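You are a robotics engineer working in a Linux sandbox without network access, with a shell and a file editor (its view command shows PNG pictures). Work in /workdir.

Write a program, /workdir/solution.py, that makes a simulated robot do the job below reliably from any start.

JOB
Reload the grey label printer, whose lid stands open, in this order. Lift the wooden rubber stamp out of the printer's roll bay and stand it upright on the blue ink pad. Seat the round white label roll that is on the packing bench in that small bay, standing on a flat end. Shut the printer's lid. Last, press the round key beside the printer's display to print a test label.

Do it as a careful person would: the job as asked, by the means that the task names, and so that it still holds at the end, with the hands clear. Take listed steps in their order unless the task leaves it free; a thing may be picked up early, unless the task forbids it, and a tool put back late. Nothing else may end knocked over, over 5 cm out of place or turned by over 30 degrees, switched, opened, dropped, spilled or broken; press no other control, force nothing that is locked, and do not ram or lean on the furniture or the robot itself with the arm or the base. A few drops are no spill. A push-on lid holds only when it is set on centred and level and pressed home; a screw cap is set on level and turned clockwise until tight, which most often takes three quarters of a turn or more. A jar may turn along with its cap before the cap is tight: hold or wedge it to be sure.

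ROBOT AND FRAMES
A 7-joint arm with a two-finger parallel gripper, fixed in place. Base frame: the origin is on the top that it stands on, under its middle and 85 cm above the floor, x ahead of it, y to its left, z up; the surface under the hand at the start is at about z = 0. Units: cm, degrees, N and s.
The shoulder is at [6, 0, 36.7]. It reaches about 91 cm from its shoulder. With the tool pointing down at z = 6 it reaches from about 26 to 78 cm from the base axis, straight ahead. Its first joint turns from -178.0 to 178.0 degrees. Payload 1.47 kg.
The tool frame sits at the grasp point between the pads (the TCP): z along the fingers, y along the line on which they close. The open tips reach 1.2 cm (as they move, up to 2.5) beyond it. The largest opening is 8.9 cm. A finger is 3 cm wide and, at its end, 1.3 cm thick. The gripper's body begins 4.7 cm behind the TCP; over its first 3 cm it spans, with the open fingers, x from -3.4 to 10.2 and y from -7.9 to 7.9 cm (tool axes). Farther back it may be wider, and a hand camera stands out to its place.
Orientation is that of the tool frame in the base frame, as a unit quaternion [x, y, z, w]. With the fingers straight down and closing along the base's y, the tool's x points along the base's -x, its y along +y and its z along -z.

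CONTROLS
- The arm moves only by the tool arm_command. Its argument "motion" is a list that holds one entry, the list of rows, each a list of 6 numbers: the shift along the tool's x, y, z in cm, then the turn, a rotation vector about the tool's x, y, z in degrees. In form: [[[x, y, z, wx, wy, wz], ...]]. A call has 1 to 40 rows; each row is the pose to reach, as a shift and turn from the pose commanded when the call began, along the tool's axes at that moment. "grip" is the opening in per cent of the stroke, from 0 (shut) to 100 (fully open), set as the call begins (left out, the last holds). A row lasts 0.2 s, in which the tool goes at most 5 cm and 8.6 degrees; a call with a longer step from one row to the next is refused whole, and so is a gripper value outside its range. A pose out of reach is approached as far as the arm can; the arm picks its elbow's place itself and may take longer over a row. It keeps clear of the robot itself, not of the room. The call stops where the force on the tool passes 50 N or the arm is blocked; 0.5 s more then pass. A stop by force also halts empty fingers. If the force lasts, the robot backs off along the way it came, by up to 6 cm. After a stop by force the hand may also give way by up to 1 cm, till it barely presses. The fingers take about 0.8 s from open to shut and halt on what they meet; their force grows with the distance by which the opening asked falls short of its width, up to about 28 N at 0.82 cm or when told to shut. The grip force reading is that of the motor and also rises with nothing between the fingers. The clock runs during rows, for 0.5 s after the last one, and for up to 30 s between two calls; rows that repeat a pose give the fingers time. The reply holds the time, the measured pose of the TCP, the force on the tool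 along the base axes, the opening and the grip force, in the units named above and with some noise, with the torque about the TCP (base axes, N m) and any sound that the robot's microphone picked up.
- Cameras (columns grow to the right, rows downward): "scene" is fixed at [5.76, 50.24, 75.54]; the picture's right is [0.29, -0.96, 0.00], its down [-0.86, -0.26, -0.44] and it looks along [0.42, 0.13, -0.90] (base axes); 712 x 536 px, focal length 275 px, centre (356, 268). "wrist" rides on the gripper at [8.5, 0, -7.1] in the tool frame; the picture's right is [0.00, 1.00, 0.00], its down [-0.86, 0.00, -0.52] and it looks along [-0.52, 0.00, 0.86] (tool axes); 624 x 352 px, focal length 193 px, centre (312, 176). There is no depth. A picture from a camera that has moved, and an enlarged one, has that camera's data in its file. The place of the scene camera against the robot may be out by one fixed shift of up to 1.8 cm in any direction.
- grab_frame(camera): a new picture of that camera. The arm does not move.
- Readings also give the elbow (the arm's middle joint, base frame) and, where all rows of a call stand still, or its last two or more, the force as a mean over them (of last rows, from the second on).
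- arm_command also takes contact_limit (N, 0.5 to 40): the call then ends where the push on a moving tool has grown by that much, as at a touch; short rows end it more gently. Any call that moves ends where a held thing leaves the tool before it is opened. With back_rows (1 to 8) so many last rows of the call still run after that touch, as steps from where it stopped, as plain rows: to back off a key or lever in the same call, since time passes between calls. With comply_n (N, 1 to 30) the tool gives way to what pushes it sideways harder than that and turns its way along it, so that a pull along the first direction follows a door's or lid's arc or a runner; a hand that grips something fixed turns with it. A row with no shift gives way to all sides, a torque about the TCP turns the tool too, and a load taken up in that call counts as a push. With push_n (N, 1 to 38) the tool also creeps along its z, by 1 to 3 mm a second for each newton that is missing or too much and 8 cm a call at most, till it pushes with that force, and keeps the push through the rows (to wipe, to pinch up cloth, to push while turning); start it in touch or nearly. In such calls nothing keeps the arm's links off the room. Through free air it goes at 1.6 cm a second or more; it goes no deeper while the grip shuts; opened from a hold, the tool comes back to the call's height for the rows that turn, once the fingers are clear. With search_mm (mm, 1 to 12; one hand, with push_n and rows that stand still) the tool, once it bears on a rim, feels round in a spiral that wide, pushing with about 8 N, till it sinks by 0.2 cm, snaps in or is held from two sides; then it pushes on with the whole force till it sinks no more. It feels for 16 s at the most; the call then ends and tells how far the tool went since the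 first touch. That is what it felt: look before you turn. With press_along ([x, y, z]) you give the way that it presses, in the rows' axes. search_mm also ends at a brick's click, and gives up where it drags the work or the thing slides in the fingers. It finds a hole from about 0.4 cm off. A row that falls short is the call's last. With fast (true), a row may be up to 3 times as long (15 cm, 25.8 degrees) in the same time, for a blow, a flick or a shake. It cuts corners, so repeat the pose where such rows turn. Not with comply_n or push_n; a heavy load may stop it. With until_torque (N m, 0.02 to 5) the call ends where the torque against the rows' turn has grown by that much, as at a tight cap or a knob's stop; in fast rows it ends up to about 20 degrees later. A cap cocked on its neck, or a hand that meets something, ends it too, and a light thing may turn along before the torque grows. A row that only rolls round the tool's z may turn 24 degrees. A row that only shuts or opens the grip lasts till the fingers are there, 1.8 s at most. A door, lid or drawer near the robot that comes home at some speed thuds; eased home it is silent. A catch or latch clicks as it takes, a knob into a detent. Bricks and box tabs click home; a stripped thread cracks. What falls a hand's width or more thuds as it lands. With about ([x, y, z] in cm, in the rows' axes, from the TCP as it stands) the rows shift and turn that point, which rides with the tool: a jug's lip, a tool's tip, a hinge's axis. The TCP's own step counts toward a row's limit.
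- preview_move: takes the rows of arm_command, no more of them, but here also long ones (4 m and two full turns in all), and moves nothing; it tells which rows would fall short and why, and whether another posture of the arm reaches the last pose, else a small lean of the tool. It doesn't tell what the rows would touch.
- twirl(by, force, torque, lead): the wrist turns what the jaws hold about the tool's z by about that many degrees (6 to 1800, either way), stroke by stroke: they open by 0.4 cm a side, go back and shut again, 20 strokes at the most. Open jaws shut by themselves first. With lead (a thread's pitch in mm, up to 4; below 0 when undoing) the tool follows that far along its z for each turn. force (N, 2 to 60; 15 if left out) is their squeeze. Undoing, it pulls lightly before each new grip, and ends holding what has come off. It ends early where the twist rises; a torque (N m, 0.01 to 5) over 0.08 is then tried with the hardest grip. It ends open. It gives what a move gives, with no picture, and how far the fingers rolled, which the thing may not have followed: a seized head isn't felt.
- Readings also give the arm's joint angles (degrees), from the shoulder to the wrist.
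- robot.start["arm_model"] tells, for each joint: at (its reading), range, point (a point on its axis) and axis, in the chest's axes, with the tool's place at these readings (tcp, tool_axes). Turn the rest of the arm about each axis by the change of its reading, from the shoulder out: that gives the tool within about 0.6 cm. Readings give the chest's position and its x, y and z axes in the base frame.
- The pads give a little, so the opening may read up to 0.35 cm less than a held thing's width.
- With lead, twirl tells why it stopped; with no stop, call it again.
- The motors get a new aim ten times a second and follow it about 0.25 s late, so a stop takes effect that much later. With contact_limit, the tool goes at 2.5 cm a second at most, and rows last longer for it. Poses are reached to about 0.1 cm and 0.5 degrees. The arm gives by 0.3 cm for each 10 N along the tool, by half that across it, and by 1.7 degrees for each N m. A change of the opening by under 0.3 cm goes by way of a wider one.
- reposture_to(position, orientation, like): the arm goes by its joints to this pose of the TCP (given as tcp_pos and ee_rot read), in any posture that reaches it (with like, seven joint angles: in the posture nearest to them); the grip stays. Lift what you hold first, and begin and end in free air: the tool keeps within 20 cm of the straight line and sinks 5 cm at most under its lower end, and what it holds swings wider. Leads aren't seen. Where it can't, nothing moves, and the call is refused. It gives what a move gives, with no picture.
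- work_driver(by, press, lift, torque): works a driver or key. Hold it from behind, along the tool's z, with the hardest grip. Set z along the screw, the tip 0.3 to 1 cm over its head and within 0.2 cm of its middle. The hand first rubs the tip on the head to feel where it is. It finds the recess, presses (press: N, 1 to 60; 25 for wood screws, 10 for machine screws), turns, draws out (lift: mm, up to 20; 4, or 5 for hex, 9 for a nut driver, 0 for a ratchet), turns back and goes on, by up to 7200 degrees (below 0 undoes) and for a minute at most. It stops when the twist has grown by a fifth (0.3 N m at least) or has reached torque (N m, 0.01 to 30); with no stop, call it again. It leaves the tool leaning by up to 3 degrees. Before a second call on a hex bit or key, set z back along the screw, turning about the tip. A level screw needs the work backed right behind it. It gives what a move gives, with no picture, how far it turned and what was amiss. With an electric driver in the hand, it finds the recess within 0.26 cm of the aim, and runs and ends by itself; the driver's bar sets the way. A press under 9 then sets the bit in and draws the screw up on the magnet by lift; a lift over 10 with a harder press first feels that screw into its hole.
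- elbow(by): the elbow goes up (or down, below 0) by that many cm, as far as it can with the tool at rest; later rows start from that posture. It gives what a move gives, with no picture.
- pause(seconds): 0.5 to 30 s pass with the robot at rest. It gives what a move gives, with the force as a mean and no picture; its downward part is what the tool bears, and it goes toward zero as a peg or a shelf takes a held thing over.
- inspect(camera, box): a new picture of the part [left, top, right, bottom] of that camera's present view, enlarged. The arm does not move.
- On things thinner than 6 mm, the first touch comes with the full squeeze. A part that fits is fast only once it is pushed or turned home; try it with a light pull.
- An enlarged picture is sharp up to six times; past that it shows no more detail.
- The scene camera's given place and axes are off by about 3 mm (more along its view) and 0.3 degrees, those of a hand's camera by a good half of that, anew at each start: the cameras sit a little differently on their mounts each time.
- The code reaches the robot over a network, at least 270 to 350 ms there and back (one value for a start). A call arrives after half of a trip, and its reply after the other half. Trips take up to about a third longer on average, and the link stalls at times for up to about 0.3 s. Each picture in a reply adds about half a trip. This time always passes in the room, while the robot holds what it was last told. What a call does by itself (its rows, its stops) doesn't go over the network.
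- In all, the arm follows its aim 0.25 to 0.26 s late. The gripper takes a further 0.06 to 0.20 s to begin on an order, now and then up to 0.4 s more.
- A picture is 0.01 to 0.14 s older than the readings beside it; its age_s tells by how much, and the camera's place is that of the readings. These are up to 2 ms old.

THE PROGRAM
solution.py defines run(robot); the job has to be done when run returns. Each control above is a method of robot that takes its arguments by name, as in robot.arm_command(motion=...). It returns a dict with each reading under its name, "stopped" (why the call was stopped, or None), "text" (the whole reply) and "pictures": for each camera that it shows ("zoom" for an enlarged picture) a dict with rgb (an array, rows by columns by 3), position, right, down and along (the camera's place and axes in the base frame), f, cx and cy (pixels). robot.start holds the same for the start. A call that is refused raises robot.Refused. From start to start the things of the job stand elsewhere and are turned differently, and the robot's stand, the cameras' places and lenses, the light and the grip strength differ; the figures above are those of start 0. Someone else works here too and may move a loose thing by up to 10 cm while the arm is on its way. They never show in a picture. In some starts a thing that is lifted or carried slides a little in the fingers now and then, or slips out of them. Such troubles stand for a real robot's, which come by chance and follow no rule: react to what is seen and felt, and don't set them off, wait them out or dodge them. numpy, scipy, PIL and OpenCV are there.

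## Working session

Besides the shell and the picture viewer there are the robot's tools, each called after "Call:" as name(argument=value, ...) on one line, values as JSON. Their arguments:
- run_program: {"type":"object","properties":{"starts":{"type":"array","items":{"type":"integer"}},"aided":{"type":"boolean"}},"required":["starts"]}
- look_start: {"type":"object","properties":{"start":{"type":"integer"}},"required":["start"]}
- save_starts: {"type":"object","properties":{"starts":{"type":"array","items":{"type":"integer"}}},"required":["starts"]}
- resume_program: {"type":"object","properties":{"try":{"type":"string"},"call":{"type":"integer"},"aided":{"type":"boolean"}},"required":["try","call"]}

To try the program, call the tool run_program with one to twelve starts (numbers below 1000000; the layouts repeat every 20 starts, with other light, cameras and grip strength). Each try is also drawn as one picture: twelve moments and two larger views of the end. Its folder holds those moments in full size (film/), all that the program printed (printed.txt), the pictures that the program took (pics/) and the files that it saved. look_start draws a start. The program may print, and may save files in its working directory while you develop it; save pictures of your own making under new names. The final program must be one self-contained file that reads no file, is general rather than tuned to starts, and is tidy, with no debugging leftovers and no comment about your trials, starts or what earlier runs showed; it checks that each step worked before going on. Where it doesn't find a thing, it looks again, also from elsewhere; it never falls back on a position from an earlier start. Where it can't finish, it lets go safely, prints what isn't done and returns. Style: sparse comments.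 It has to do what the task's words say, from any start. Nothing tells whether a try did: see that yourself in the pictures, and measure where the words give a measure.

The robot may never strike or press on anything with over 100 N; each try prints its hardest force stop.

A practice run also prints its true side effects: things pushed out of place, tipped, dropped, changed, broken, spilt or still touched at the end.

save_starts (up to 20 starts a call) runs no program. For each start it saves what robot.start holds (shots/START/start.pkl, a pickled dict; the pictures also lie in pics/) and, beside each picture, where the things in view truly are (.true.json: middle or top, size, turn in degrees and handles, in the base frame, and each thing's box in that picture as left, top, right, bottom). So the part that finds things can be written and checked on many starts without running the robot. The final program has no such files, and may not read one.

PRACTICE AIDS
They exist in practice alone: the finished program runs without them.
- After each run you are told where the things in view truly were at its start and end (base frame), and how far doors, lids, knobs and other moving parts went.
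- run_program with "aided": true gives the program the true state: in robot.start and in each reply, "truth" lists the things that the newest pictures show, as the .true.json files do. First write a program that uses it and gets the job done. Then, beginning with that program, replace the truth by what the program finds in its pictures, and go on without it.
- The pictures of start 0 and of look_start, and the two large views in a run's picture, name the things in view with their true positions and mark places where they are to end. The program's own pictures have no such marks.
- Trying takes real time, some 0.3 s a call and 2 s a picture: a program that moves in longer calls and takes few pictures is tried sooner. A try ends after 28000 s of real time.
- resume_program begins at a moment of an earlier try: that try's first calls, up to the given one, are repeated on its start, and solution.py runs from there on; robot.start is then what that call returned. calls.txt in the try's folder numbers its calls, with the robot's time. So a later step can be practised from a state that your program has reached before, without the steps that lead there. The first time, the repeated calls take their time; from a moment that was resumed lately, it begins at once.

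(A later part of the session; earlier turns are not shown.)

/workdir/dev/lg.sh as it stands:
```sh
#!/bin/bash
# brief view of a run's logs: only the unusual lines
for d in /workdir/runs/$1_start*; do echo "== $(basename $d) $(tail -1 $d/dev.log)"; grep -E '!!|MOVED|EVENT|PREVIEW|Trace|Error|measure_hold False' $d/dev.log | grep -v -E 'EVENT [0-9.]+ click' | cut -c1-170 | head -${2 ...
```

Call:
run_program(starts=[112,113,114,115,116,117,118,119,127,130,132,126], aided=true)

```text
start 112: the program ran to its end; ended at 263 s after 147 calls; force stops 0; side effects: none; picture: runs/015_start112/film.png
truly, at the start (base frame, cm): rubber stamp middle [34.2, 35.0, 0.1], turned 90.0 degrees; ink pad top [63.2, 54.7, -3.6], turned -92.0 degrees; label roll middle [74.0, 18.5, -1.8], turned 89.0 degrees; printer roll bay top [34.2, 35.0, -3.8], turned 90.0 degrees; printer lid middle [25.1, 35.0, 11.1], turned to 110.0 degrees (shut 0.0, open 110.0); print key middle [45.5, 39.5, 5.0], slid to -0.0 (shut 0.0, open 0.2); spray bottle trigger middle [23.0, 76.3, 17.5], turned to -0.0 degrees (shut 0.0, open 20.0); nut pouch middle [-1.6, 62.0, 3.1], turned 88.0 degrees; check scale middle [33.7, 60.0, -1.5], turned 90.0 degrees
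truly, at the end (base frame, cm): rubber stamp middle [64.0, 56.0, 0.3], turned -80.0 degrees; ink pad top [63.2, 54.7, -3.6], turned -92.0 degrees; label roll middle [34.4, 35.0, -0.6], turned 68.0 degrees; printer lid middle [33.8, 35.0, 5.8], turned to -0.0 degrees (shut 0.0, open 110.0); print key middle [45.5, 39.5, 5.0], slid to -0.0 (shut 0.0, open 0.2); label printer middle [40.5, 35.0, 0.0], turned 90.0 degrees; sponge middle [61.0, 19.0, -3.4]; roller outfeed button middle [38.0, 10.0, 5.8], slid to -0.0 (shut 0.0, open 0.4); label printer cord middle [28.3, 22.8, -4.1]; speed dial middle [30.8, 8.0, 6.4], turned to 60.0 degrees (shut 0.0, open 120.0); roller return button middle [38.0, 4.0, 5.8], slid to -0.0 (shut 0.0, open 0.4); ink pad middle [66.8, 54.5, -4.2], turned -92.0 degrees; scale power key middle [45.0, 63.5, 0.2], slid to -0.0 (shut 0.0, open 0.2); label printer plug middle [25.0, 15.4, 0.0], turned -180.0 degrees; marker pen middle [49.0, 5.0, -4.1], turned 96.0 degrees; check scale middle [33.7, 60.0, -1.5], turned 90.0 degrees
truly, parts that move: printer lid turns from 0 (shut) to 110 (open) degrees: 110 at the start, -0 to 110 on the way, -0 at the end; print key slides from 0 (shut) to 2 (open) mm: -0 at the start, -0 to 1.2 on the way, -0 at the end; spray bottle trigger turns from 0 (shut) to 20 (open) degrees: -0 at the start, -0 to -0 on the way, -0 at the end; roller outfeed button slides from 0 (shut) to 4 (open) mm: -0 at the start, -0 to -0 on the way, -0 at the end; speed dial turns from 0 (shut) to 120 (open) degrees: 60 at the start, 60 to 60 on the way, 60 at the end; roller return button slides from 0 (shut) to 4 (open) mm: -0 at the start, -0 to -0 on the way, -0 at the end; scale power key slides from 0 (shut) to 2 (open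) mm: -0 at the start, -0 to -0 on the way, -0 at the end; end barrier switch turns from 0 (shut) to 70 (open) degrees: 0 at the start, 0 to 0 on the way, 0 at the end
Done.

start 113: the program ran to its end; ended at 239 s after 133 calls; force stops 0; side effects: none; picture: runs/015_start113/film.png
truly, at the start (base frame, cm): rubber stamp middle [6.5, 64.2, 5.1], turned 45.0 degrees; ink pad top [53.5, 48.2, 1.4], turned -69.0 degrees; label roll middle [43.6, 26.4, 3.2], turned -159.0 degrees; printer roll bay top [6.5, 64.2, 1.2], turned 45.0 degrees; printer lid middle [0.1, 70.6, 16.1], turned to 110.0 degrees (shut 0.0, open 110.0); print key middle [17.7, 59.4, 10.0], slid to -0.0 (shut 0.0, open 0.2); sponge middle [14.1, 33.9, 1.6]; label printer middle [11.0, 59.7, 5.0], turned 45.0 degrees; roller outfeed button middle [-8.5, 43.8, 10.8], slid to -0.0 (shut 0.0, open 0.4); roller return button middle [-12.7, 39.6, 10.8], slid to -0.0 (shut 0.0, open 0.4)
truly, at the end (base frame, cm): rubber stamp middle [53.8, 48.2, 5.3], turned 115.0 degrees; ink pad top [53.5, 48.2, 1.4], turned -69.0 degrees; label roll middle [6.6, 64.2, 4.4], turned -112.0 degrees; printer lid middle [6.2, 64.5, 10.8], turned to -0.0 degrees (shut 0.0, open 110.0); print key middle [17.7, 59.4, 10.0], slid to -0.0 (shut 0.0, open 0.2); label printer middle [11.0, 59.7, 5.0], turned 45.0 degrees; sponge middle [14.1, 33.9, 1.6]; roller outfeed button middle [-8.5, 43.8, 10.8], slid to -0.0 (shut 0.0, open 0.4); roller return button middle [-12.7, 39.6, 10.8], slid to -0.0 (shut 0.0, open 0.4); label printer cord middle [-6.3, 59.8, 0.9]; speed dial middle [-15.0, 47.5, 11.4], turned to 60.0 degrees (shut 0.0, open 120.0); scale power key middle [34.3, 76.7,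 5.2], slid to -0.0 (shut 0.0, open 0.2); marker pen middle [-4.2, 32.5, 0.9], turned 51.0 degrees; label printer plug middle [-13.9, 56.8, 5.0], turned 135.0 degrees; check scale middle [23.9, 82.2, 3.5], turned 45.0 degrees; tare key middle [37.1, 79.5, 5.2], slid to -0.0 (shut 0.0, open 0.2)
truly, parts that move: printer lid turns from 0 (shut) to 110 (open) degrees: 110 at the start, -0 to 110 on the way, -0 at the end; print key slides from 0 (shut) to 2 (open) mm: -0 at the start, -0 to 1.2 on the way, -0 at the end; roller outfeed button slides from 0 (shut) to 4 (open) mm: -0 at the start, -0 to -0 on the way, -0 at the end; roller return button slides from 0 (shut) to 4 (open) mm: -0 at the start, -0 to -0 on the way, -0 at the end; speed dial turns from 0 (shut) to 120 (open) degrees: 60 at the start, 60 to 60 on the way, 60 at the end; scale power key slides from 0 (shut) to 2 (open) mm: -0 at the start, -0 to -0 on the way, -0 at the end; tare key slides from 0 (shut) to 2 (open) mm: -0 at the start, -0 to -0 on the way, -0 at the end; spray bottle trigger turns from 0 (shut) to 20 (open) degrees: -0 at the start, -0 to -0 on the way, -0 at the end
Done.

start 114: the program ran to its end; ended at 218 s after 123 calls; force stops 0; side effects: none; picture: runs/015_start114/film.png
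truly, at the start (base frame, cm): rubber stamp middle [50.0, 45.8, 5.1], turned 0.0 degrees; ink pad top [79.2, 9.7, 1.4], turned 1.0 degrees; label roll middle [48.6, 13.9, 3.2], turned 121.0 degrees; printer roll bay top [50.0, 45.8, 1.2], turned 0.0 degrees; printer lid middle [50.0, 54.9, 16.1], turned to 110.0 degrees (shut 0.0, open 110.0); print key middle [54.5, 34.5, 10.0], slid to -0.0 (shut 0.0, open 0.2); sponge middle [34.0, 19.0, 1.6]
truly, at the end (base frame, cm): rubber stamp middle [79.1, 9.6, 5.3], turned 0.0 degrees; ink pad top [79.2, 9.7, 1.4], turned 1.0 degrees; printer lid middle [50.0, 46.2, 10.8], turned to -0.0 degrees (shut 0.0, open 110.0); print key middle [54.5, 34.5, 10.0], slid to -0.0 (shut 0.0, open 0.2); label printer middle [50.0, 39.5, 5.0], turned 0.0 degrees; sponge middle [34.0, 19.0, 1.6]; roller outfeed button middle [25.0, 42.0, 10.8], slid to -0.0 (shut 0.0, open 0.4); scale power key middle [78.5, 35.0, 5.2], slid to -0.0 (shut 0.0, open 0.2); label printer cord middle [37.8, 51.7, 0.9]; roller return button middle [19.0, 42.0, 10.8], slid to -0.0 (shut 0.0, open 0.4); speed dial middle [23.0, 49.2, 11.4], turned to 60.0 degrees (shut 0.0, open 120.0); check scale middle [75.0, 46.3, 3.5], turned 0.0 degrees; tare key middle [82.5, 35.0, 5.2], slid to -0.0 (shut 0.0, open 0.2); marker pen middle [20.0, 31.0, 0.9], turned 6.0 degrees; label printer plug middle [30.4, 55.0, 5.0], turned 90.0 degrees; ink pad middle [79.1, 13.3, 0.8], turned 1.0 degrees
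truly, parts that move: printer lid turns from 0 (shut) to 110 (open) degrees: 110 at the start, -0 to 110 on the way, -0 at the end; print key slides from 0 (shut) to 2 (open) mm: -0 at the start, -0 to 1.2 on the way, -0 at the end; roller outfeed button slides from 0 (shut) to 4 (open) mm: -0 at the start, -0 to -0 on the way, -0 at the end; speed dial turns from 0 (shut) to 120 (open) degrees: 60 at the start, 60 to 60 on the way, 60 at the end; roller return button slides from 0 (shut) to 4 (open) mm: -0 at the start, -0 to -0 on the way, -0 at the end; spray bottle trigger turns from 0 (shut) to 20 (open) degrees: -0 at the start, -0 to -0 on the way, -0 at the end; scale power key slides from 0 (shut) to 2 (open) mm: -0 at the start, -0 to -0 on the way, -0 at the end; tare key slides from 0 (shut) to 2 (open) mm: -0 at the start, -0 to -0 on the way, -0 at the end
Done.

start 115: the program ran to its end; ended at 291 s after 156 calls; force stops 0; side effects: none; picture: runs/015_start115/film.png
truly, at the start (base frame, cm): rubber stamp middle [39.2, 30.0, 0.1], turned 90.0 degrees; ink pad top [79.2, 37.4, -3.6], turned -24.0 degrees; label roll middle [77.2, 21.2, -1.8], turned -25.0 degrees; printer roll bay top [39.2, 30.0, -3.8], turned 90.0 degrees; printer lid middle [30.1, 30.0, 11.1], turned to 110.0 degrees (shut 0.0, open 110.0); print key middle [50.5, 34.5, 5.0], slid to -0.0 (shut 0.0, open 0.2); spray bottle trigger middle [28.0, 71.3, 17.5], turned to -0.0 degrees (shut 0.0, open 20.0); nut pouch middle [3.4, 57.0, 3.1], turned 88.0 degrees; check scale middle [38.7, 55.0, -1.5], turned 90.0 degrees
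truly, at the end (base frame, cm): rubber stamp middle [78.5, 37.4, 0.3], turned -29.0 degrees; ink pad top [79.2, 37.4, -3.6], turned -24.0 degrees; label roll middle [39.5, 30.2, -0.6], turned 99.0 degrees; printer lid middle [38.8, 30.0, 5.8], turned to -0.0 degrees (shut 0.0, open 110.0); print key middle [50.5, 34.5, 5.0], slid to -0.0 (shut 0.0, open 0.2); label printer middle [45.5, 30.0, 0.0], turned 90.0 degrees; sponge middle [66.0, 14.0, -3.4]; roller outfeed button middle [43.0, 5.0, 5.8], slid to -0.0 (shut 0.0, open 0.4); label printer cord middle [33.3, 17.8, -4.1]; speed dial middle [35.8, 3.0, 6.4], turned to 60.0 degrees (shut 0.0, open 120.0); roller return button middle [43.0, -1.0, 5.8], slid to -0.0 (shut 0.0, open 0.4); ink pad middle [80.7, 40.7, -4.2], turned -24.0 degrees; label printer plug middle [30.0, 10.4, 0.0], turned 180.0 degrees; marker pen middle [54.0, 0.0, -4.1], turned 96.0 degrees; check scale middle [38.7, 55.0, -1.5], turned 90.0 degrees; batch card middle [65.5, -2.0, -5.0], turned 87.0 degrees
truly, parts that move: printer lid turns from 0 (shut) to 110 (open) degrees: 110 at the start, -0 to 110 on the way, -0 at the end; print key slides from 0 (shut) to 2 (open) mm: -0 at the start, -0 to 1.1 on the way, -0 at the end; spray bottle trigger turns from 0 (shut) to 20 (open) degrees: -0 at the start, -0 to -0 on the way, -0 at the end; roller outfeed button slides from 0 (shut) to 4 (open) mm: -0 at the start, -0 to -0 on the way, -0 at the end; speed dial turns from 0 (shut) to 120 (open) degrees: 60 at the start, 60 to 60 on the way, 60 at the end; roller return button slides from 0 (shut) to 4 (open) mm: -0 at the start, -0 to -0 on the way, -0 at the end; scale power key slides from 0 (shut) to 2 (open) mm: -0 at the start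, -0 to -0 on the way, -0 at the end; end barrier switch turns from 0 (shut) to 70 (open) degrees: 0 at the start, 0 to 0 on the way, 0 at the end
Trying again: the arm cannot take that hold on the roll
Trying again: the arm cannot take that hold on the roll
Done.

start 116: the program ran to its end; ended at 221 s after 118 calls; force stops 0; side effects: none; picture: runs/015_start116/film.png
truly, at the start (base frame, cm): rubber stamp middle [45.0, 45.8, 5.1], turned 0.0 degrees; ink pad top [80.1, 6.5, 1.4], turned 9.0 degrees; label roll middle [60.2, 13.9, 3.2], turned -39.0 degrees; printer roll bay top [45.0, 45.8, 1.2], turned 0.0 degrees; printer lid middle [45.0, 54.9, 16.1], turned to 110.0 degrees (shut 0.0, open 110.0); print key middle [49.5, 34.5, 10.0], slid to -0.0 (shut 0.0, open 0.2); sponge middle [29.0, 19.0, 1.6]; roller outfeed button middle [20.0, 42.0, 10.8], slid to -0.0 (shut 0.0, open 0.4); label printer middle [45.0, 39.5, 5.0], turned 0.0 degrees
truly, at the end (base frame, cm): rubber stamp middle [80.8, 5.7, 5.3], turned -161.0 degrees; ink pad top [80.1, 6.5, 1.4], turned 9.0 degrees; printer lid middle [45.0, 46.2, 10.8], turned to -0.0 degrees (shut 0.0, open 110.0); print key middle [49.5, 34.5, 10.0], slid to -0.0 (shut 0.0, open 0.2); label printer middle [45.0, 39.5, 5.0], turned 0.0 degrees; sponge middle [29.0, 19.0, 1.6]; roller outfeed button middle [20.0, 42.0, 10.8], slid to -0.0 (shut 0.0, open 0.4); scale power key middle [73.5, 35.0, 5.2], slid to -0.0 (shut 0.0, open 0.2); label printer cord middle [32.8, 51.7, 0.9]; roller return button middle [14.0, 42.0, 10.8], slid to -0.0 (shut 0.0, open 0.4); check scale middle [70.0, 46.3, 3.5], turned 0.0 degrees; tare key middle [77.5, 35.0, 5.2], slid to -0.0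 (shut 0.0, open 0.2); marker pen middle [15.0, 31.0, 0.9], turned 6.0 degrees; label printer plug middle [25.4, 55.0, 5.0], turned 90.0 degrees; batch card middle [13.0, 19.5, 0.0], turned -3.0 degrees
truly, parts that move: printer lid turns from 0 (shut) to 110 (open) degrees: 110 at the start, -0 to 110 on the way, -0 at the end; print key slides from 0 (shut) to 2 (open) mm: -0 at the start, -0 to 1.3 on the way, -0 at the end; roller outfeed button slides from 0 (shut) to 4 (open) mm: -0 at the start, -0 to -0 on the way, -0 at the end; roller return button slides from 0 (shut) to 4 (open) mm: -0 at the start, -0 to -0 on the way, -0 at the end; scale power key slides from 0 (shut) to 2 (open) mm: -0 at the start, -0 to -0 on the way, -0 at the end; tare key slides from 0 (shut) to 2 (open) mm: -0 at the start, -0 to -0 on the way, -0 at the end; spray bottle trigger turns from 0 (shut) to 20 (open) degrees: -0 at the start, -0 to -0 on the way, -0 at the end; speed dial turns from 0 (shut) to 120 (open) degrees: 60 at the start, 60 to 60 on the way, 60 at the end
Done.

start 117: the program ran to its end; ended at 228 s after 127 calls; force stops 0; side effects: none; picture: runs/015_start117/film.png
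truly, at the start (base frame, cm): rubber stamp middle [10.1, 60.7, 5.1], turned 45.0 degrees; ink pad top [55.2, 58.5, 1.4], turned -124.0 degrees; label roll middle [44.3, 42.5, 3.2], turned 146.0 degrees; printer roll bay top [10.1, 60.7, 1.2], turned 45.0 degrees; printer lid middle [3.6, 67.1, 16.1], turned to 110.0 degrees (shut 0.0, open 110.0); print key middle [21.2, 55.9, 10.0], slid to -0.0 (shut 0.0, open 0.2); roller outfeed button middle [-4.9, 40.3, 10.8], slid to -0.0 (shut 0.0, open 0.4); roller return button middle [-9.2, 36.1, 10.8], slid to -0.0 (shut 0.0, open 0.4); speed dial middle [-11.4, 44.0, 11.4], turned to 60.0 degrees (shut 0.0, open 120.0); reset button middle [-14.5, 30.8, 10.8], slid to -0.0 (shut 0.0, open 0.4); sponge middle [17.7, 30.4, 1.6]; marker pen middle [-0.7, 29.0, 0.9], turned 51.0 degrees; label printer middle [14.5, 56.2, 5.0], turned 45.0 degrees; end barrier switch middle [-19.2, 36.2, 11.4], turned to 0.0 degrees (shut 0.0, open 70.0); stop button middle [-18.4, 26.9, 10.8], slid to -0.0 (shut 0.0, open 0.4); batch card middle [6.0, 19.4, 0.0], turned 42.0 degrees
truly, at the end (base frame, cm): rubber stamp middle [55.5, 58.7, 5.3], turned -121.0 degrees; ink pad top [55.2, 58.5, 1.4], turned -124.0 degrees; label roll middle [10.0, 60.5, 4.4], turned 66.0 degrees; printer lid middle [9.8, 60.9, 10.8], turned to -0.0 degrees (shut 0.0, open 110.0); print key middle [21.2, 55.9, 10.0], slid to -0.0 (shut 0.0, open 0.2); label printer middle [14.5, 56.2, 5.0], turned 45.0 degrees; sponge middle [17.7, 30.4, 1.6]; roller outfeed button middle [-4.9, 40.3, 10.8], slid to -0.0 (shut 0.0, open 0.4); roller return button middle [-9.2, 36.1, 10.8], slid to -0.0 (shut 0.0, open 0.4); label printer cord middle [-2.8, 56.2,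 0.9]; speed dial middle [-11.4, 44.0, 11.4], turned to 60.0 degrees (shut 0.0, open 120.0); scale power key middle [37.8, 73.2, 5.2], slid to -0.0 (shut 0.0, open 0.2); marker pen middle [-0.7, 29.0, 0.9], turned 51.0 degrees; label printer plug middle [-10.3, 53.3, 5.0], turned 135.0 degrees; check scale middle [27.4, 78.7, 3.5], turned 45.0 degrees; tare key middle [40.7, 76.0, 5.2], slid to -0.0 (shut 0.0, open 0.2)
truly, parts that move: printer lid turns from 0 (shut) to 110 (open) degrees: 110 at the start, -0 to 110 on the way, -0 at the end; print key slides from 0 (shut) to 2 (open) mm: -0 at the start, -0 to 1.1 on the way, -0 at the end; roller outfeed button slides from 0 (shut) to 4 (open) mm: -0 at the start, -0 to -0 on the way, -0 at the end; roller return button slides from 0 (shut) to 4 (open) mm: -0 at the start, -0 to -0 on the way, -0 at the end; speed dial turns from 0 (shut) to 120 (open) degrees: 60 at the start, 60 to 60 on the way, 60 at the end; reset button slides from 0 (shut) to 4 (open) mm: -0 at the start, -0 to -0 on the way, -0 at the end; end barrier switch turns from 0 (shut) to 70 (open) degrees: 0 at the start, 0 to 0 on the way, 0 at the end; stop button slides from 0 (shut) to 4 (open) mm: -0 at the start, -0 to -0 on the way, -0 at the end
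Done.

start 118: the program ran to its end; ended at 242 s after 132 calls; force stops 0; side effects: none; picture: runs/015_start118/film.png
truly, at the start (base frame, cm): rubber stamp middle [64.2, 0.6, 5.1], turned -45.0 degrees; ink pad top [66.8, -56.3, 1.4], turned 28.0 degrees; label roll middle [36.8, -43.1, 3.2], turned 19.0 degrees; printer lid middle [70.6, 7.0, 16.1], turned to 110.0 degrees (shut 0.0, open 110.0)
truly, at the end (base frame, cm): rubber stamp middle [67.1, -56.4, 5.3], turned -151.0 degrees; ink pad top [66.8, -56.3, 1.4], turned 28.0 degrees; label roll middle [64.1, 0.7, 4.4], turned -29.0 degrees; printer lid middle [64.5, 0.9, 10.8], turned to -0.0 degrees (shut 0.0, open 110.0); print key middle [59.4, -10.6, 10.0], slid to -0.0 (shut 0.0, open 0.2); label printer middle [59.8, -3.9, 5.0], turned -45.0 degrees; sponge middle [33.9, -7.1, 1.6]; roller outfeed button middle [43.8, 15.6, 10.8], slid to -0.0 (shut 0.0, open 0.4); roller return button middle [39.6, 19.8, 10.8], slid to -0.0 (shut 0.0, open 0.4); label printer cord middle [59.8, 13.4, 0.9]; speed dial middle [47.5, 22.1, 11.4], turned to 60.0 degrees (shut 0.0, open 120.0); label printer plug middle [56.8, 21.0, 5.0], turned 45.0 degrees; marker pen middle [32.5, 11.3, 0.9], turned -39.0 degrees; check scale middle [82.2, -16.8, 3.5], turned -45.0 degrees; batch card middle [23.0, 4.6, 0.0], turned -48.0 degrees; reset button middle [34.3, 25.1, 10.8], slid to -0.0 (shut 0.0, open 0.4)
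truly, parts that move: printer lid turns from 0 (shut) to 110 (open) degrees: 110 at the start, -0 to 110 on the way, -0 at the end; roller outfeed button slides from 0 (shut) to 4 (open) mm: -0 at the start, -0 to -0 on the way, -0 at the end; speed dial turns from 0 (shut) to 120 (open) degrees: 60 at the start, 60 to 60 on the way, 60 at the end; roller return button slides from 0 (shut) to 4 (open) mm: -0 at the start, -0 to -0 on the way, -0 at the end; spray bottle trigger turns from 0 (shut) to 20 (open) degrees: -0 at the start, -0 to -0 on the way, -0 at the end; end barrier switch turns from 0 (shut) to 70 (open) degrees: 0 at the start, 0 to 0 on the way, 0 at the end; reset button slides from 0 (shut) to 4 (open) mm: -0 at the start, -0 to -0 on the way, -0 at the end; print key slides from 0 (shut) to 2 (open) mm: -0 at the start, -0 to 1.3 on the way, -0 at the end
Done.

start 119: the program ran to its end; ended at 237 s after 130 calls; force stops 0; side effects: none; picture: runs/015_start119/film.png
truly, at the start (base frame, cm): rubber stamp middle [6.5, 64.2, 5.1], turned 45.0 degrees; ink pad top [56.8, 65.1, 1.4], turned -106.0 degrees; label roll middle [46.2, 40.9, 3.2], turned -71.0 degrees; printer roll bay top [6.5, 64.2, 1.2], turned 45.0 degrees; printer lid middle [0.1, 70.6, 16.1], turned to 110.0 degrees (shut 0.0, open 110.0); print key middle [17.7, 59.4, 10.0], slid to -0.0 (shut 0.0, open 0.2); speed dial middle [-15.0, 47.5, 11.4], turned to 60.0 degrees (shut 0.0, open 120.0); roller outfeed button middle [-8.5, 43.8, 10.8], slid to -0.0 (shut 0.0, open 0.4); roller return button middle [-12.7, 39.6, 10.8], slid to -0.0 (shut 0.0, open 0.4); end barrier switch middle [-22.8, 39.7, 11.4], turned to 0.0 degrees (shut 0.0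, open 70.0); reset button middle [-18.0, 34.3, 10.8], slid to -0.0 (shut 0.0, open 0.4); label printer plug middle [-13.9, 56.8, 5.0], turned 135.0 degrees; stop button middle [-21.9, 30.4, 10.8], slid to -0.0 (shut 0.0, open 0.4); start button middle [-25.8, 26.5, 10.8], slid to -0.0 (shut 0.0, open 0.4); label printer cord middle [-6.3, 59.8, 0.9]; marker pen middle [-4.2, 32.5, 0.9], turned 51.0 degrees
truly, at the end (base frame, cm): rubber stamp middle [56.9, 64.4, 5.3], turned -95.0 degrees; ink pad top [56.8, 65.1, 1.4], turned -106.0 degrees; label roll middle [6.6, 64.0, 4.4], turned -130.0 degrees; printer lid middle [6.2, 64.5, 10.8], turned to -0.0 degrees (shut 0.0, open 110.0); print key middle [17.7, 59.4, 10.0], slid to -0.0 (shut 0.0, open 0.2); label printer middle [11.0, 59.7, 5.0], turned 45.0 degrees; sponge middle [14.1, 33.9, 1.6]; roller outfeed button middle [-8.5, 43.8, 10.8], slid to -0.0 (shut 0.0, open 0.4); roller return button middle [-12.7, 39.6, 10.8], slid to -0.0 (shut 0.0, open 0.4); label printer cord middle [-6.3, 59.8, 0.9]; speed dial middle [-15.0, 47.5, 11.4], turned to 60.0 degrees (shut 0.0, open 120.0); scale power key middle [34.3, 76.7, 5.2], slid to -0.0 (shut 0.0, open 0.2); marker pen middle [-4.2, 32.5, 0.9], turned 51.0 degrees; label printer plug middle [-13.9, 56.8, 5.0], turned 135.0 degrees; check scale middle [23.9, 82.2, 3.5], turned 45.0 degrees; tare key middle [37.1, 79.5, 5.2], slid to -0.0 (shut 0.0, open 0.2)
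truly, parts that move: printer lid turns from 0 (shut) to 110 (open) degrees: 110 at the start, -0 to 110 on the way, -0 at the end; print key slides from 0 (shut) to 2 (open) mm: -0 at the start, -0 to 1.1 on the way, -0 at the end; speed dial turns from 0 (shut) to 120 (open) degrees: 60 at the start, 60 to 60 on the way, 60 at the end; roller outfeed button slides from 0 (shut) to 4 (open) mm: -0 at the start, -0 to -0 on the way, -0 at the end; roller return button slides from 0 (shut) to 4 (open) mm: -0 at the start, -0 to -0 on the way, -0 at the end; end barrier switch turns from 0 (shut) to 70 (open) degrees: 0 at the start, 0 to 0 on the way, 0 at the end; reset button slides from 0 (shut) to 4 (open) mm: -0 at the start, -0 to -0 on the way, -0 at the end; stop button slides from 0 (shut) to 4 (open) mm: -0 at the start, -0 to -0 on the way, -0 at the end
Done.

start 127: the program ran to its end; ended at 251 s after 128 calls; force stops 0; side effects: none; picture: runs/015_start127/film.png
truly, at the start (base frame, cm): rubber stamp middle [39.2, 30.0, 0.1], turned 90.0 degrees; ink pad top [69.9, 50.9, -3.6], turned -116.0 degrees; label roll middle [77.4, 13.9, -1.8], turned -4.0 degrees; printer lid middle [30.1, 30.0, 11.1], turned to 110.0 degrees (shut 0.0, open 110.0); print key middle [50.5, 34.5, 5.0], slid to -0.0 (shut 0.0, open 0.2); nut pouch middle [3.4, 57.0, 3.1], turned 88.0 degrees; spray bottle trigger middle [28.0, 71.3, 17.5], turned to -0.0 degrees (shut 0.0, open 20.0)
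truly, at the end (base frame, cm): rubber stamp middle [69.2, 50.0, 0.3], turned -112.0 degrees; ink pad top [69.9, 50.9, -3.6], turned -116.0 degrees; label roll middle [39.4, 30.2, -0.6], turned -143.0 degrees; printer lid middle [38.8, 30.0, 5.8], turned to -0.0 degrees (shut 0.0, open 110.0); print key middle [50.5, 34.5, 5.0], slid to -0.0 (shut 0.0, open 0.2); label printer middle [45.5, 30.0, 0.0], turned 90.0 degrees; sponge middle [66.0, 14.0, -3.4]; roller outfeed button middle [43.0, 5.0, 5.8], slid to -0.0 (shut 0.0, open 0.4); roller return button middle [43.0, -1.0, 5.8], slid to -0.0 (shut 0.0, open 0.4); label printer cord middle [33.3, 17.8, -4.1]; speed dial middle [35.8, 3.0, 6.4], turned to 60.0 degrees (shut 0.0, open 120.0); ink pad middle [73.2, 49.3, -4.2], turned -116.0 degrees; marker pen middle [54.0, 0.0, -4.1], turned 96.0 degrees; label printer plug middle [30.0, 10.4, 0.0], turned 180.0 degrees; check scale middle [38.7, 55.0, -1.5], turned 90.0 degrees; batch card middle [65.5, -2.0, -5.0], turned 87.0 degrees
truly, parts that move: printer lid turns from 0 (shut) to 110 (open) degrees: 110 at the start, -0 to 110 on the way, -0 at the end; print key slides from 0 (shut) to 2 (open) mm: -0 at the start, -0 to 1.2 on the way, -0 at the end; spray bottle trigger turns from 0 (shut) to 20 (open) degrees: -0 at the start, -0 to -0 on the way, -0 at the end; roller outfeed button slides from 0 (shut) to 4 (open) mm: -0 at the start, -0 to -0 on the way, -0 at the end; speed dial turns from 0 (shut) to 120 (open) degrees: 60 at the start, 60 to 60 on the way, 60 at the end; roller return button slides from 0 (shut) to 4 (open) mm: -0 at the start, -0 to -0 on the way, -0 at the end; scale power key slides from 0 (shut) to 2 (open) mm: -0 at the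 start, -0 to -0 on the way, -0 at the end; end barrier switch turns from 0 (shut) to 70 (open) degrees: 0 at the start, 0 to 0 on the way, 0 at the end
Done.

start 130: the program ran to its end; ended at 232 s after 123 calls; force stops 0; side effects: none; picture: runs/015_start130/film.png
truly, at the start (base frame, cm): rubber stamp middle [45.0, 45.8, 5.1], turned 0.0 degrees; ink pad top [86.8, 11.1, 1.4], turned 99.0 degrees; label roll middle [54.1, 9.3, 3.2], turned 53.0 degrees; printer lid middle [45.0, 54.9, 16.1], turned to 110.0 degrees (shut 0.0, open 110.0); print key middle [49.5, 34.5, 10.0], slid to -0.0 (shut 0.0, open 0.2); roller return button middle [14.0, 42.0, 10.8], slid to -0.0 (shut 0.0, open 0.4); roller outfeed button middle [20.0, 42.0, 10.8], slid to -0.0 (shut 0.0, open 0.4); speed dial middle [18.0, 49.2, 11.4], turned to 60.0 degrees (shut 0.0, open 120.0); reset button middle [6.5, 42.0, 10.8], slid to -0.0 (shut 0.0, open 0.4); end barrier switch middle [7.0, 49.2, 11.4], turned to 0.0 degrees (shut 0.0, open 70.0); stop button middle [1.0, 42.0, 10.8], slid to -0.0 (shut 0.0, open 0.4); direction switch middle [-3.0, 49.2, 11.4], turned to 0.0 degrees (shut 0.0, open 70.0); start button middle [-4.5, 42.0, 10.8], slid to -0.0 (shut 0.0, open 0.4); emergency stop button middle [-12.0, 43.0, 13.0], slid to 0.0 (shut 0.0, open 1.2); label printer plug middle [25.4, 55.0, 5.0], turned 90.0 degrees; marker pen middle [15.0, 31.0, 0.9], turned 6.0 degrees
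truly, at the end (base frame, cm): rubber stamp middle [86.8, 11.3, 5.3], turned -83.0 degrees; ink pad top [86.8, 11.1, 1.4], turned 99.0 degrees; printer lid middle [45.0, 46.2, 10.8], turned to -0.0 degrees (shut 0.0, open 110.0); print key middle [49.5, 34.5, 10.0], slid to -0.0 (shut 0.0, open 0.2); label printer middle [45.0, 39.5, 5.0], turned 0.0 degrees; sponge middle [29.0, 19.0, 1.6]; roller outfeed button middle [20.0, 42.0, 10.8], slid to -0.0 (shut 0.0, open 0.4); scale power key middle [73.5, 35.0, 5.2], slid to -0.0 (shut 0.0, open 0.2); label printer cord middle [32.8, 51.7, 0.9]; roller return button middle [14.0, 42.0, 10.8], slid to -0.0 (shut 0.0, open 0.4); speed dial middle [18.0, 49.2, 11.4], turned to 60.0 degrees (shut 0.0, open 120.0); marker pen middle [15.0, 31.0, 0.9], turned 6.0 degrees; check scale middle [70.0, 46.3, 3.5], turned 0.0 degrees; label printer plug middle [25.4, 55.0, 5.0], turned 90.0 degrees; tare key middle [77.5, 35.0, 5.2], slid to -0.0 (shut 0.0, open 0.2); batch card middle [13.0, 19.5, 0.0], turned -3.0 degrees
truly, parts that move: printer lid turns from 0 (shut) to 110 (open) degrees: 110 at the start, -0 to 110 on the way, -0 at the end; print key slides from 0 (shut) to 2 (open) mm: -0 at the start, -0 to 1.2 on the way, -0 at the end; roller return button slides from 0 (shut) to 4 (open) mm: -0 at the start, -0 to -0 on the way, -0 at the end; roller outfeed button slides from 0 (shut) to 4 (open) mm: -0 at the start, -0 to -0 on the way, -0 at the end; speed dial turns from 0 (shut) to 120 (open) degrees: 60 at the start, 60 to 60 on the way, 60 at the end; reset button slides from 0 (shut) to 4 (open) mm: -0 at the start, -0 to -0 on the way, -0 at the end; end barrier switch turns from 0 (shut) to 70 (open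) degrees: 0 at the start, 0 to 0 on the way, 0 at the end; stop button slides from 0 (shut) to 4 (open) mm: -0 at the start, -0 to -0 on the way, -0 at the end
Done.

start 132: the program ran to its end; ended at 230 s after 128 calls; force stops 0; side effects: none; picture: runs/015_start132/film.png
truly, at the start (base frame, cm): rubber stamp middle [34.2, 35.0, 0.1], turned 90.0 degrees; ink pad top [63.2, 54.7, -3.6], turned -92.0 degrees; label roll middle [74.0, 18.5, -1.8], turned 89.0 degrees; printer roll bay top [34.2, 35.0, -3.8], turned 90.0 degrees; printer lid middle [25.1, 35.0, 11.1], turned to 110.0 degrees (shut 0.0, open 110.0); print key middle [45.5, 39.5, 5.0], slid to -0.0 (shut 0.0, open 0.2); roller outfeed button middle [38.0, 10.0, 5.8], slid to -0.0 (shut 0.0, open 0.4); roller return button middle [38.0, 4.0, 5.8], slid to -0.0 (shut 0.0, open 0.4); reset button middle [38.0, -3.5, 5.8], slid to -0.0 (shut 0.0, open 0.4); speed dial middle [30.8, 8.0, 6.4], turned to 60.0 degrees (shut 0.0, open 120.0); end barrier switch middle [30.8, -3.0, 6.4], turned to 0.0 degrees (shut 0.0, open 70.0); stop button middle [38.0, -9.0, 5.8], slid to -0.0 (shut 0.0, open 0.4); start button middle [38.0, -14.5, 5.8], slid to -0.0 (shut 0.0, open 0.4); direction switch middle [30.8, -13.0, 6.4], turned to 0.0 degrees (shut 0.0, open 70.0); marker pen middle [49.0, 5.0, -4.1], turned 96.0 degrees; emergency stop button middle [37.0, -22.0, 8.0], slid to 0.0 (shut 0.0, open 1.2)
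truly, at the end (base frame, cm): rubber stamp middle [63.2, 54.8, 0.3], turned -90.0 degrees; ink pad top [63.2, 54.7, -3.6], turned -92.0 degrees; label roll middle [34.3, 35.0, -0.6], turned 39.0 degrees; printer lid middle [33.8, 35.0, 5.8], turned to -0.0 degrees (shut 0.0, open 110.0); print key middle [45.5, 39.5, 5.0], slid to -0.0 (shut 0.0, open 0.2); label printer middle [40.5, 35.0, 0.0], turned 90.0 degrees; sponge middle [61.0, 19.0, -3.4]; roller outfeed button middle [38.0, 10.0, 5.8], slid to -0.0 (shut 0.0, open 0.4); label printer cord middle [28.3, 22.8, -4.1]; roller return button middle [38.0, 4.0, 5.8], slid to -0.0 (shut 0.0, open 0.4); speed dial middle [30.8, 8.0, 6.4], turned to 60.0 degrees (shut 0.0, open 120.0); ink pad middle [66.8, 54.5, -4.2], turned -92.0 degrees; scale power key middle [45.0, 63.5, 0.2], slid to -0.0 (shut 0.0, open 0.2); label printer plug middle [25.0, 15.4, 0.0], turned -180.0 degrees; marker pen middle [49.0, 5.0, -4.1], turned 96.0 degrees; check scale middle [33.7, 60.0, -1.5], turned 90.0 degrees
truly, parts that move: printer lid turns from 0 (shut) to 110 (open) degrees: 110 at the start, -0 to 110 on the way, -0 at the end; print key slides from 0 (shut) to 2 (open) mm: -0 at the start, -0 to 1.3 on the way, -0 at the end; roller outfeed button slides from 0 (shut) to 4 (open) mm: -0 at the start, -0 to -0 on the way, -0 at the end; roller return button slides from 0 (shut) to 4 (open) mm: -0 at the start, -0 to -0 on the way, -0 at the end; reset button slides from 0 (shut) to 4 (open) mm: -0 at the start, -0 to -0 on the way, -0 at the end; speed dial turns from 0 (shut) to 120 (open) degrees: 60 at the start, 60 to 60 on the way, 60 at the end; end barrier switch turns from 0 (shut) to 70 (open) degrees: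 0 at the start, 0 to 0 on the way, 0 at the end; stop button slides from 0 (shut) to 4 (open) mm: -0 at the start, -0 to -0 on the way, -0 at the end
Done.

start 126: the program ran to its end; ended at 234 s after 126 calls; force stops 0; side effects: none; picture: runs/015_start126/film.png
truly, at the start (base frame, cm): rubber stamp middle [10.0, 60.7, 5.1], turned 45.0 degrees; ink pad top [59.8, 51.5, 1.4], turned 96.0 degrees; label roll middle [37.1, 55.9, 3.2], turned -96.0 degrees; printer lid middle [3.6, 67.1, 16.1], turned to 110.0 degrees (shut 0.0, open 110.0); print key middle [21.2, 55.9, 10.0], slid to -0.0 (shut 0.0, open 0.2); roller outfeed button middle [-4.9, 40.3, 10.8], slid to -0.0 (shut 0.0, open 0.4); roller return button middle [-9.2, 36.1, 10.8], slid to -0.0 (shut 0.0, open 0.4); speed dial middle [-11.5, 44.0, 11.4], turned to 60.0 degrees (shut 0.0, open 120.0); reset button middle [-14.5, 30.8, 10.8], slid to -0.0 (shut 0.0, open 0.4); end barrier switch middle [-19.2, 36.2, 11.4], turned to 0.0 degrees (shut 0.0, open 70.0); stop button middle [-18.4, 26.9, 10.8], slid to -0.0 (shut 0.0, open 0.4); start button middle [-22.3, 23.0, 10.8], slid to -0.0 (shut 0.0, open 0.4); direction switch middle [-26.3, 29.1, 11.4], turned to 0.0 degrees (shut 0.0, open 70.0); marker pen middle [-0.7, 29.0, 0.9], turned 51.0 degrees; label printer plug middle [-10.3, 53.3, 5.0], turned 135.0 degrees; emergency stop button middle [-28.3, 18.4, 13.0], slid to 0.0 (shut 0.0, open 1.2)
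truly, at the end (base frame, cm): rubber stamp middle [59.8, 51.6, 5.3], turned -85.0 degrees; ink pad top [59.8, 51.5, 1.4], turned 96.0 degrees; printer lid middle [9.8, 60.9, 10.8], turned to -0.0 degrees (shut 0.0, open 110.0); print key middle [21.2, 55.9, 10.0], slid to -0.0 (shut 0.0, open 0.2); label printer middle [14.5, 56.2, 5.0], turned 45.0 degrees; sponge middle [17.7, 30.4, 1.6]; roller outfeed button middle [-4.9, 40.3, 10.8], slid to -0.0 (shut 0.0, open 0.4); scale power key middle [37.8, 73.2, 5.2], slid to -0.0 (shut 0.0, open 0.2); label printer cord middle [-2.8, 56.2, 0.9]; roller return button middle [-9.2, 36.1, 10.8], slid to -0.0 (shut 0.0, open 0.4); speed dial middle [-11.5, 44.0, 11.4], turned to 60.0 degrees (shut 0.0, open 120.0); marker pen middle [-0.7, 29.0, 0.9], turned 51.0 degrees; check scale middle [27.4, 78.7, 3.5], turned 45.0 degrees; label printer plug middle [-10.3, 53.3, 5.0], turned 135.0 degrees; tare key middle [40.7, 76.0, 5.2], slid to -0.0 (shut 0.0, open 0.2); batch card middle [6.0, 19.4, 0.0], turned 42.0 degrees
truly, parts that move: printer lid turns from 0 (shut) to 110 (open) degrees: 110 at the start, -0 to 110 on the way, -0 at the end; print key slides from 0 (shut) to 2 (open) mm: -0 at the start, -0 to 1.1 on the way, -0 at the end; roller outfeed button slides from 0 (shut) to 4 (open) mm: -0 at the start, -0 to -0 on the way, -0 at the end; roller return button slides from 0 (shut) to 4 (open) mm: -0 at the start, -0 to -0 on the way, -0 at the end; speed dial turns from 0 (shut) to 120 (open) degrees: 60 at the start, 60 to 60 on the way, 60 at the end; reset button slides from 0 (shut) to 4 (open) mm: -0 at the start, -0 to -0 on the way, -0 at the end; end barrier switch turns from 0 (shut) to 70 (open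) degrees: 0 at the start, 0 to 0 on the way, 0 at the end; stop button slides from 0 (shut) to 4 (open) mm: -0 at the start, -0 to -0 on the way, -0 at the end
Done.
```

```bash
cd /workdir/dev; bash lg.sh 015 8; grep -E 'choose_|pick_up|PREVIEW|!!' ../runs/015_start115/dev.log | cut -c1-180; for d in ../runs/015_start*; do grep -h 'choose_grasp' $d/dev.log | cut -c20-100 | tr '\n' '|'; echo; done
```

```text
== 015_start112  262.3 END
== 015_start113  237.9 END
== 015_start114  217.0 END
== 015_start115  290.2 END
 115.5   PREVIEW (row 2: the arm is stretched; short by 2.0 cm and 0.0 degrees; another posture of the arm reaches the last pos
 115.5 !! pick_up Trouble the arm cannot take that hold on the roll
 144.1   PREVIEW (row 2: the arm is stretched; short by 1.1 cm and 0.0 degrees; another posture of the arm reaches the last pos
 144.1 !! pick_up Trouble the arm cannot take that hold on the roll
== 015_start116  220.1 END
== 015_start117  227.8 END
== 015_start118  241.6 END
== 015_start119  236.1 END
== 015_start126  232.9 END
== 015_start127  249.8 END
  64.6   PREVIEW (row 11: the arm is stretched; short by 0.4 cm and 0.0 degrees; another posture of the arm reaches the last po
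 152.4 measure_hold False at [ 0.1 -0.1 15.2] slant 0 err [-0.08 -0.04 -0.09] true tilt 0 w8.07 (0.6s)
 163.1 measure_hold False at [0.  0.1 4.5] slant 0 err [-0.11 -0.09 -0.05] true tilt 0 w7.99 (0.4s)
== 015_start130  231.7 END
== 015_start132  229.6 END
  11.0   PREVIEW (row 10: joint 1 at its end (1 is at the shoulder); short by 2.8 cm and 5.0 degrees; another posture of the ar
  30.9 choose_grasp [-0.3 -0.2  8.3] h51 t30 l0 j-107 s22.7 grip 3.1 rest None (3.0s)
  53.7 pick_up w3.1 (2.0s)
  53.7 choose_placement [  7.2 -38.4   8.5] h-64 t30 l-0 j2 s1.0 rest False (0.1s)
  64.2 choose_placement [  7.2 -38.7   8.9] h-70 t31 l3 j8 s1.2 rest False (0.1s)
  98.9 choose_grasp [ -8.8 -37.8   5.5] h125 t-15 l0 j160 s2.4 grip 8.25 rest None (0.5s)
 115.5   PREVIEW (row 2: the arm is stretched; short by 2.0 cm and 0.0 degrees; another posture of the arm reaches the last pos
 115.5 !! pick_up Trouble the arm cannot take that hold on the roll
 130.7 choose_grasp [ -8.7 -38.    5.5] h85 t-15 l0 j-157 s2.1 grip 8.25 rest None (0.2s)
 144.1   PREVIEW (row 2: the arm is stretched; short by 1.1 cm and 0.0 degrees; another posture of the arm reaches the last pos
 144.1 !! pick_up Trouble the arm cannot take that hold on the roll
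 159.1 choose_grasp [ -8.9 -37.8   5.5] h-73 t15 l0 j-1 s2.8 grip 8.25 rest None (1.4s)
 181.1 pick_up w8.21 (1.2s)
 181.1 choose_placement [0.  0.  6.8] h55 t15 l0 j-107 s22.8 rest False (0.2s)
 194.3 choose_placement [ 0.1 -0.   6.7] h54 t13 l-3 j-105 s21.0 rest False (0.2s)
 194.3 choose_placement [ 0.1 -0.   6.7] h54 t13 l-3 j-105 s21.0 rest False (0.2s)
 200.8 choose_placement [0.1 0.  6.7] h51 t13 l-3 j-102 s20.9 rest False (0.1s)
 [ 0.2 -0.3  8.3] h121 t22 l0 j-162 s17.3 grip 3.1 rest None (0.8s)| [-16.5 -39.7   5.6] h-73 t8 l0 j-1 s4.1 grip 8.25 rest None (2.0s)| [ 19.8 -28.8   5.8] h-43 t30 l0 j-4 s2.0 grip 3.1 rest None (0.3s)|
 [-0.   0.1  7.6] h-80 t-0 l0 j124 s8.1 grip 3.1 rest None (0.8s)| [ -0.6 -53.    5.6] h-101 t-0 l0 j91 s22.0 grip 8.25 rest None (2.7s)|
 [ 0.  -0.   7.6] h39 t15 l0 j7 s14.6 grip 3.1 rest None (0.5s)| [ -1.4 -31.8   5.6] h28 t-0 l0 j-10 s20.8 grip 8.25 rest None (2.0s)|
 [-0.3 -0.2  8.3] h51 t30 l0 j-107 s22.7 grip 3.1 rest None (3.0s)| [ -8.8 -37.8   5.5] h125 t-15 l0 j160 s2.4 grip 8.25 rest None (0.5s)| [ -8.7 -38.    5.5] h85 t-15 l0 j-157 s2.1 grip 8.25 rest None (0.2s)| [ -8.9 -37.8   5.5] h-73 t15 l0 j-1 s2.8 grip 8.25 rest None (1.4s)|
 [0.  0.1 7.6] h140 t15 l0 j-93 s11.8 grip 3.1 rest None (0.9s)| [ 15.4 -31.6   5.6] h32 t-0 l0 j-17 s16.1 grip 8.25 rest None (0.9s)|
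 [ 0.3 -0.1  8.3] h140 t22 l0 j-104 s9.3 grip 3.1 rest None (1.0s)| [ 11.3 -37.    5.6] h36 t-0 l0 j-34 s14.9 grip 8.25 rest None (0.8s)|
 [ 0.1 -0.5  8.3] h109 t30 l0 j-70 s18.2 grip 3.1 rest None (5.6s)| [ 11.5 -50.2   5.6] h-5 t-0 l0 j-5 s19.1 grip 8.25 rest None (3.9s)|
 [ 0.5 -0.2  8.3] h149 t30 l-0 j-111 s3.4 grip 3.1 rest None (6.4s)| [ 11.6 -44.4   5.6] h9 t-0 l0 j-8 s14.7 grip 8.25 rest None (3.0s)|
 [ 0.2 -0.2  8.4] h119 t15 l0 j-81 s12.5 grip 3.1 rest None (0.7s)| [ 15.6 -22.4   5.6] h73 t-0 l0 j-57 s8.2 grip 8.25 rest None (0.7s)|
 [ 0.4 -0.2  8.3] h151 t30 l0 j163 s13.7 grip 3.1 rest None (3.5s)| [-16.  -38.2   5.5] h84 t-15 l0 j-162 s3.8 grip 8.25 rest None (2.1s)|
 [-0.   0.3  8.7] h100 t30 l0 j-55 s18.4 grip 3.1 rest None (5.2s)| [  9.  -36.3   5.6] h82 t-0 l0 j-72 s23.1 grip 8.25 rest None (0.9s)|
 [ 0.2 -0.3  8.3] h121 t22 l-0 j-162 s17.3 grip 3.1 rest None (0.6s)| [-16.4 -39.7   5.6] h-70 t8 l0 j-5 s4.0 grip 8.25 rest None (2.1s)|
```

```bash
cd /workdir/dev; cut -c1-150 ../runs/015_start112/dev.log | grep -v check_printer | head -50; grep -E 'choose_pl|measure_hold|locate stamp' ../runs/015_start116/dev.log | cut -c1-150
```

```text
  10.0 find_printer [34.24 35.   -4.98] yaw 90.0 key err [ 0.01 -0.03  0.02] (3.9s)
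  17.8 measure ink pad guess [ 19.7 -28.9   1.4] slant 0 -> True q0.96 (0.9s)
  17.8 locate ink pad at [ 19.7 -28.9   1.4] slant 0 err [-0.05 -0.02  0.02] true tilt None dyaw -1 q0.96 (1.4s)
  30.4 measure stamp guess [-0.1 -0.   4.1] slant 0 -> True q1.40 (4.0s)
  30.4 locate stamp at [-0.   0.   4.5] slant 0 err [-0.01 -0.01  0.02] true tilt 0 dyaw 1 q1.40 (6.9s)
  30.4 choose_grasp [ 0.2 -0.3  8.3] h121 t22 l0 j-162 s17.3 grip 3.1 rest None (0.8s)
  41.2 track stamp moved 0.04 at [0.  0.  4.5] slant 0 err [0.   0.03 0.02] true tilt 0 dyaw -0 q1.44 (0.3s)
  41.2 track ink pad moved None at [ 19.7 -28.9   1.4] slant 0 err [-0.05 -0.02  0.02] true tilt None dyaw -1 q0.00 (0.0s)
  41.2 track roll moved None at [-16.7 -39.8   2.8] slant 0 err [ 0.06 -0.21 -0.4 ] true tilt 0 q0.17 (1.0s)
  47.4 track stamp moved 0.04 at [0.1 0.  4.5] slant 0 err [0.03 0.06 0.02] true tilt 0 dyaw 1 q1.38 (0.3s)
  51.3 pick_up w3.06 (1.8s)
  51.3 choose_placement [ 19.5 -28.6   8.7] h-62 t22 l0 j17 s0.8 rest False (0.1s)
  62.1 measure_hold True at [ 19.8 -29.   12.8] slant 1 err [-0.07  0.02  0.16] true tilt 0 dyaw -1 w3.06 (0.3s)
  62.1 track roll moved None at [-16.7 -39.8   2.8] slant 0 err [ 0.06 -0.21 -0.4 ] true tilt 0 q0.22 (1.3s)
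  62.1 track ink pad moved 0.22 at [ 19.8 -29.1   1.4] slant 0 err [0.08 0.16 0.02] true tilt None dyaw -0 q0.99 (0.1s)
  62.1 choose_placement [ 19.5 -28.7   8.6] h-61 t23 l1 j16 s1.0 rest False (0.1s)
  70.0 measure_hold True at [ 19.8 -29.    4.9] slant 2 err [-0.08  0.03  0.19] true tilt 0 dyaw 0 w3.06 (0.3s)
  75.2 put_down  (2.2s)
  82.7 measure stamp guess [ 20.  -29.1   4. ] slant 0 -> True q1.34 (3.6s)
  82.7 locate stamp at [ 20.  -29.    4.7] slant 0 err [-0.05  0.07  0.02] true tilt 0 dyaw 0 q1.34 (5.3s)
  82.7 track ink pad moved 0.19 at [ 19.7 -28.9   1.4] slant 0 err [-0.08  0.06  0.02] true tilt None dyaw -1 q0.92 (0.1s)
  97.4 measure roll guess [-16.4 -39.7   3.1] slant 0 -> True q0.53 (1.0s)
  97.4 locate roll at [-16.5 -39.7   3.2] slant 0 err [-0.06  0.07  0.02] true tilt 0 q0.53 (1.9s)
  97.4 choose_grasp [-16.5 -39.7   5.6] h-73 t8 l0 j-1 s4.1 grip 8.25 rest None (2.0s)
 107.3 track roll moved 0.01 at [-16.4 -39.7   3.2] slant 0 err [-0.07  0.08  0.02] true tilt 0 q0.55 (0.2s)
 107.3 track ink pad moved 0.22 at [ 19.6 -28.7   1.4] slant 0 err [-0.28 -0.05  0.02] true tilt None dyaw 0 q0.98 (0.1s)
 107.3 track stamp moved None at [ 20.  -29.    4.7] slant 0 err [-0.05  0.07  0.02] true tilt 0 dyaw 0 q0.00 (0.4s)
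 115.4 track roll moved 0.01 at [-16.4 -39.7   3.2] slant 0 err [-0.08  0.09  0.02] true tilt 0 q0.46 (0.2s)
 119.4 pick_up w7.99 (1.3s)
 119.4 choose_placement [0.  0.1 6.7] h-90 t8 l-0 j53 s18.9 rest False (0.1s)
 126.3 measure_hold True at [ 0.1  0.3 15. ] slant 1 err [-0.03  0.05  0.01] true tilt 0 w7.99 (0.2s)
 126.3 choose_placement [-0.   0.1  7. ] h-94 t8 l0 j57 s18.8 rest False (0.1s)
 135.2 measure_hold True at [ 0.1 -0.1  4.4] slant 1 err [-0.09  0.09  0.03] true tilt 0 w7.99 (0.2s)
 140.5 put_down  (0.8s)
 147.5 measure roll guess [ 0.1 -0.1  4.5] slant 0 -> True q0.59 (0.9s)
 147.5 locate roll at [ 0.1 -0.1  4.4] slant 0 err [-0.07  0.09  0.02] true tilt 0 q0.59 (1.6s)
 157.2 measure stamp guess [ 20.1 -29.2   2.5] slant 0 -> True q1.38 (3.8s)
 157.2 locate stamp at [ 20.2 -29.2   2. ] slant 0 err [ 0.11  0.32 -2.64] true tilt 0 dyaw -1 q1.38 (5.5s)
 157.2 track ink pad moved 0.01 at [ 19.7 -28.9   1.4] slant 0 err [-0.09  0.06  0.02] true tilt None dyaw -0 q0.92 (0.1s)
 157.2 choose_grasp [ 19.8 -28.8   5.8] h-43 t30 l0 j-4 s2.0 grip 3.1 rest None (0.3s)
 167.0 track stamp moved 0.97 at [ 19.3 -28.7   2. ] slant 0 err [-0.33 -0.55 -2.64] true tilt 0 dyaw 1 q1.21 (0.4s)
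 167.0 track ink pad moved 0.06 at [ 19.7 -28.9   1.4] slant 0 err [-0.03  0.04  0.02] true tilt None dyaw -0 q0.94 (0.1s)
 167.0 track roll moved None at [ 0.1 -0.1  4.4] slant 0 err [-0.07  0.09  0.02] true tilt 0 q0.20 (1.3s)
 173.9 track stamp moved 0.0 at [ 19.3 -28.7   2. ] slant 0 err [-0.33 -0.55 -2.64] true tilt 0 dyaw 1 q1.03 (0.4s)
 177.8 pick_up w2.89 (2.6s)
 177.8 choose_placement [ 19.4 -28.5   8.5] h-44 t30 l-0 j-3 s3.2 rest False (0.2s)
 180.2 measure_hold True at [ 20.2 -28.9  13.4] slant 11 err [-0.62 -0.31 -1.85] true tilt 2 dyaw -7 w2.89 (0.3s)
 180.2 track roll moved None at [ 0.1 -0.1  4.4] slant 0 err [-0.07  0.09  0.02] true tilt 0 q0.18 (1.2s)
 180.2 track ink pad moved 0.27 at [ 19.9 -29.1   1.4] slant 0 err [0.16 0.18 0.02] true tilt None dyaw -0 q0.98 (0.1s)
 180.2 choose_placement [ 19.6 -29.    7.9] h-34 t20 l-7 j-12 s0.4 rest False (0.1s)
  36.2 locate stamp at [-0.   0.2  4.5] slant 0 err [-0.1   0.01 -0.15] true tilt 0 dyaw -1 q1.40 (5.2s)
  55.3 choose_placement [ 35.4 -38.9   7.8] h-28 t15 l0 j35 s2.8 rest False (0.1s)
  65.4 measure_hold True at [ 34.9 -38.8  12.7] slant 3 err [-0.14  0.33 -0.07] true tilt 7 dyaw -9 w3.08 (0.3s)
  65.4 choose_placement [ 35.7 -39.    7.8] h-23 t17 l2 j30 s3.9 rest False (0.1s)
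  72.9 measure_hold True at [ 35.9 -39.4   4.9] slant 9 err [-0.03 -0.03 -0.05] true tilt 6 dyaw -1 w3.08 (0.3s)
  86.3 locate stamp at [ 36.  -39.6   4.7] slant 0 err [-0.12  0.08 -0.15] true tilt 0 dyaw -1 q1.27 (4.7s)
 117.7 choose_placement [ 0.1 -0.1  6.8] h-53 t0 l0 j102 s12.2 rest False (0.2s)
 125.6 measure_hold True at [ 0.4 -0.1 15.1] slant 1 err [0.03 0.03 0.03] true tilt 0 w7.99 (0.2s)
 125.6 choose_placement [-0.   0.1  6.6] h-56 t0 l-1 j106 s11.7 rest False (0.2s)
 134.8 measure_hold True at [-0.3  0.2  4.5] slant 2 err [-0.14  0.25 -0.12] true tilt 1 w7.99 (0.3s)
 161.1 locate stamp at [ 36.1 -39.6   4.7] slant 0 err [ 0.02  0.11 -0.15] true tilt 0 dyaw 0 q1.29 (5.2s)
```

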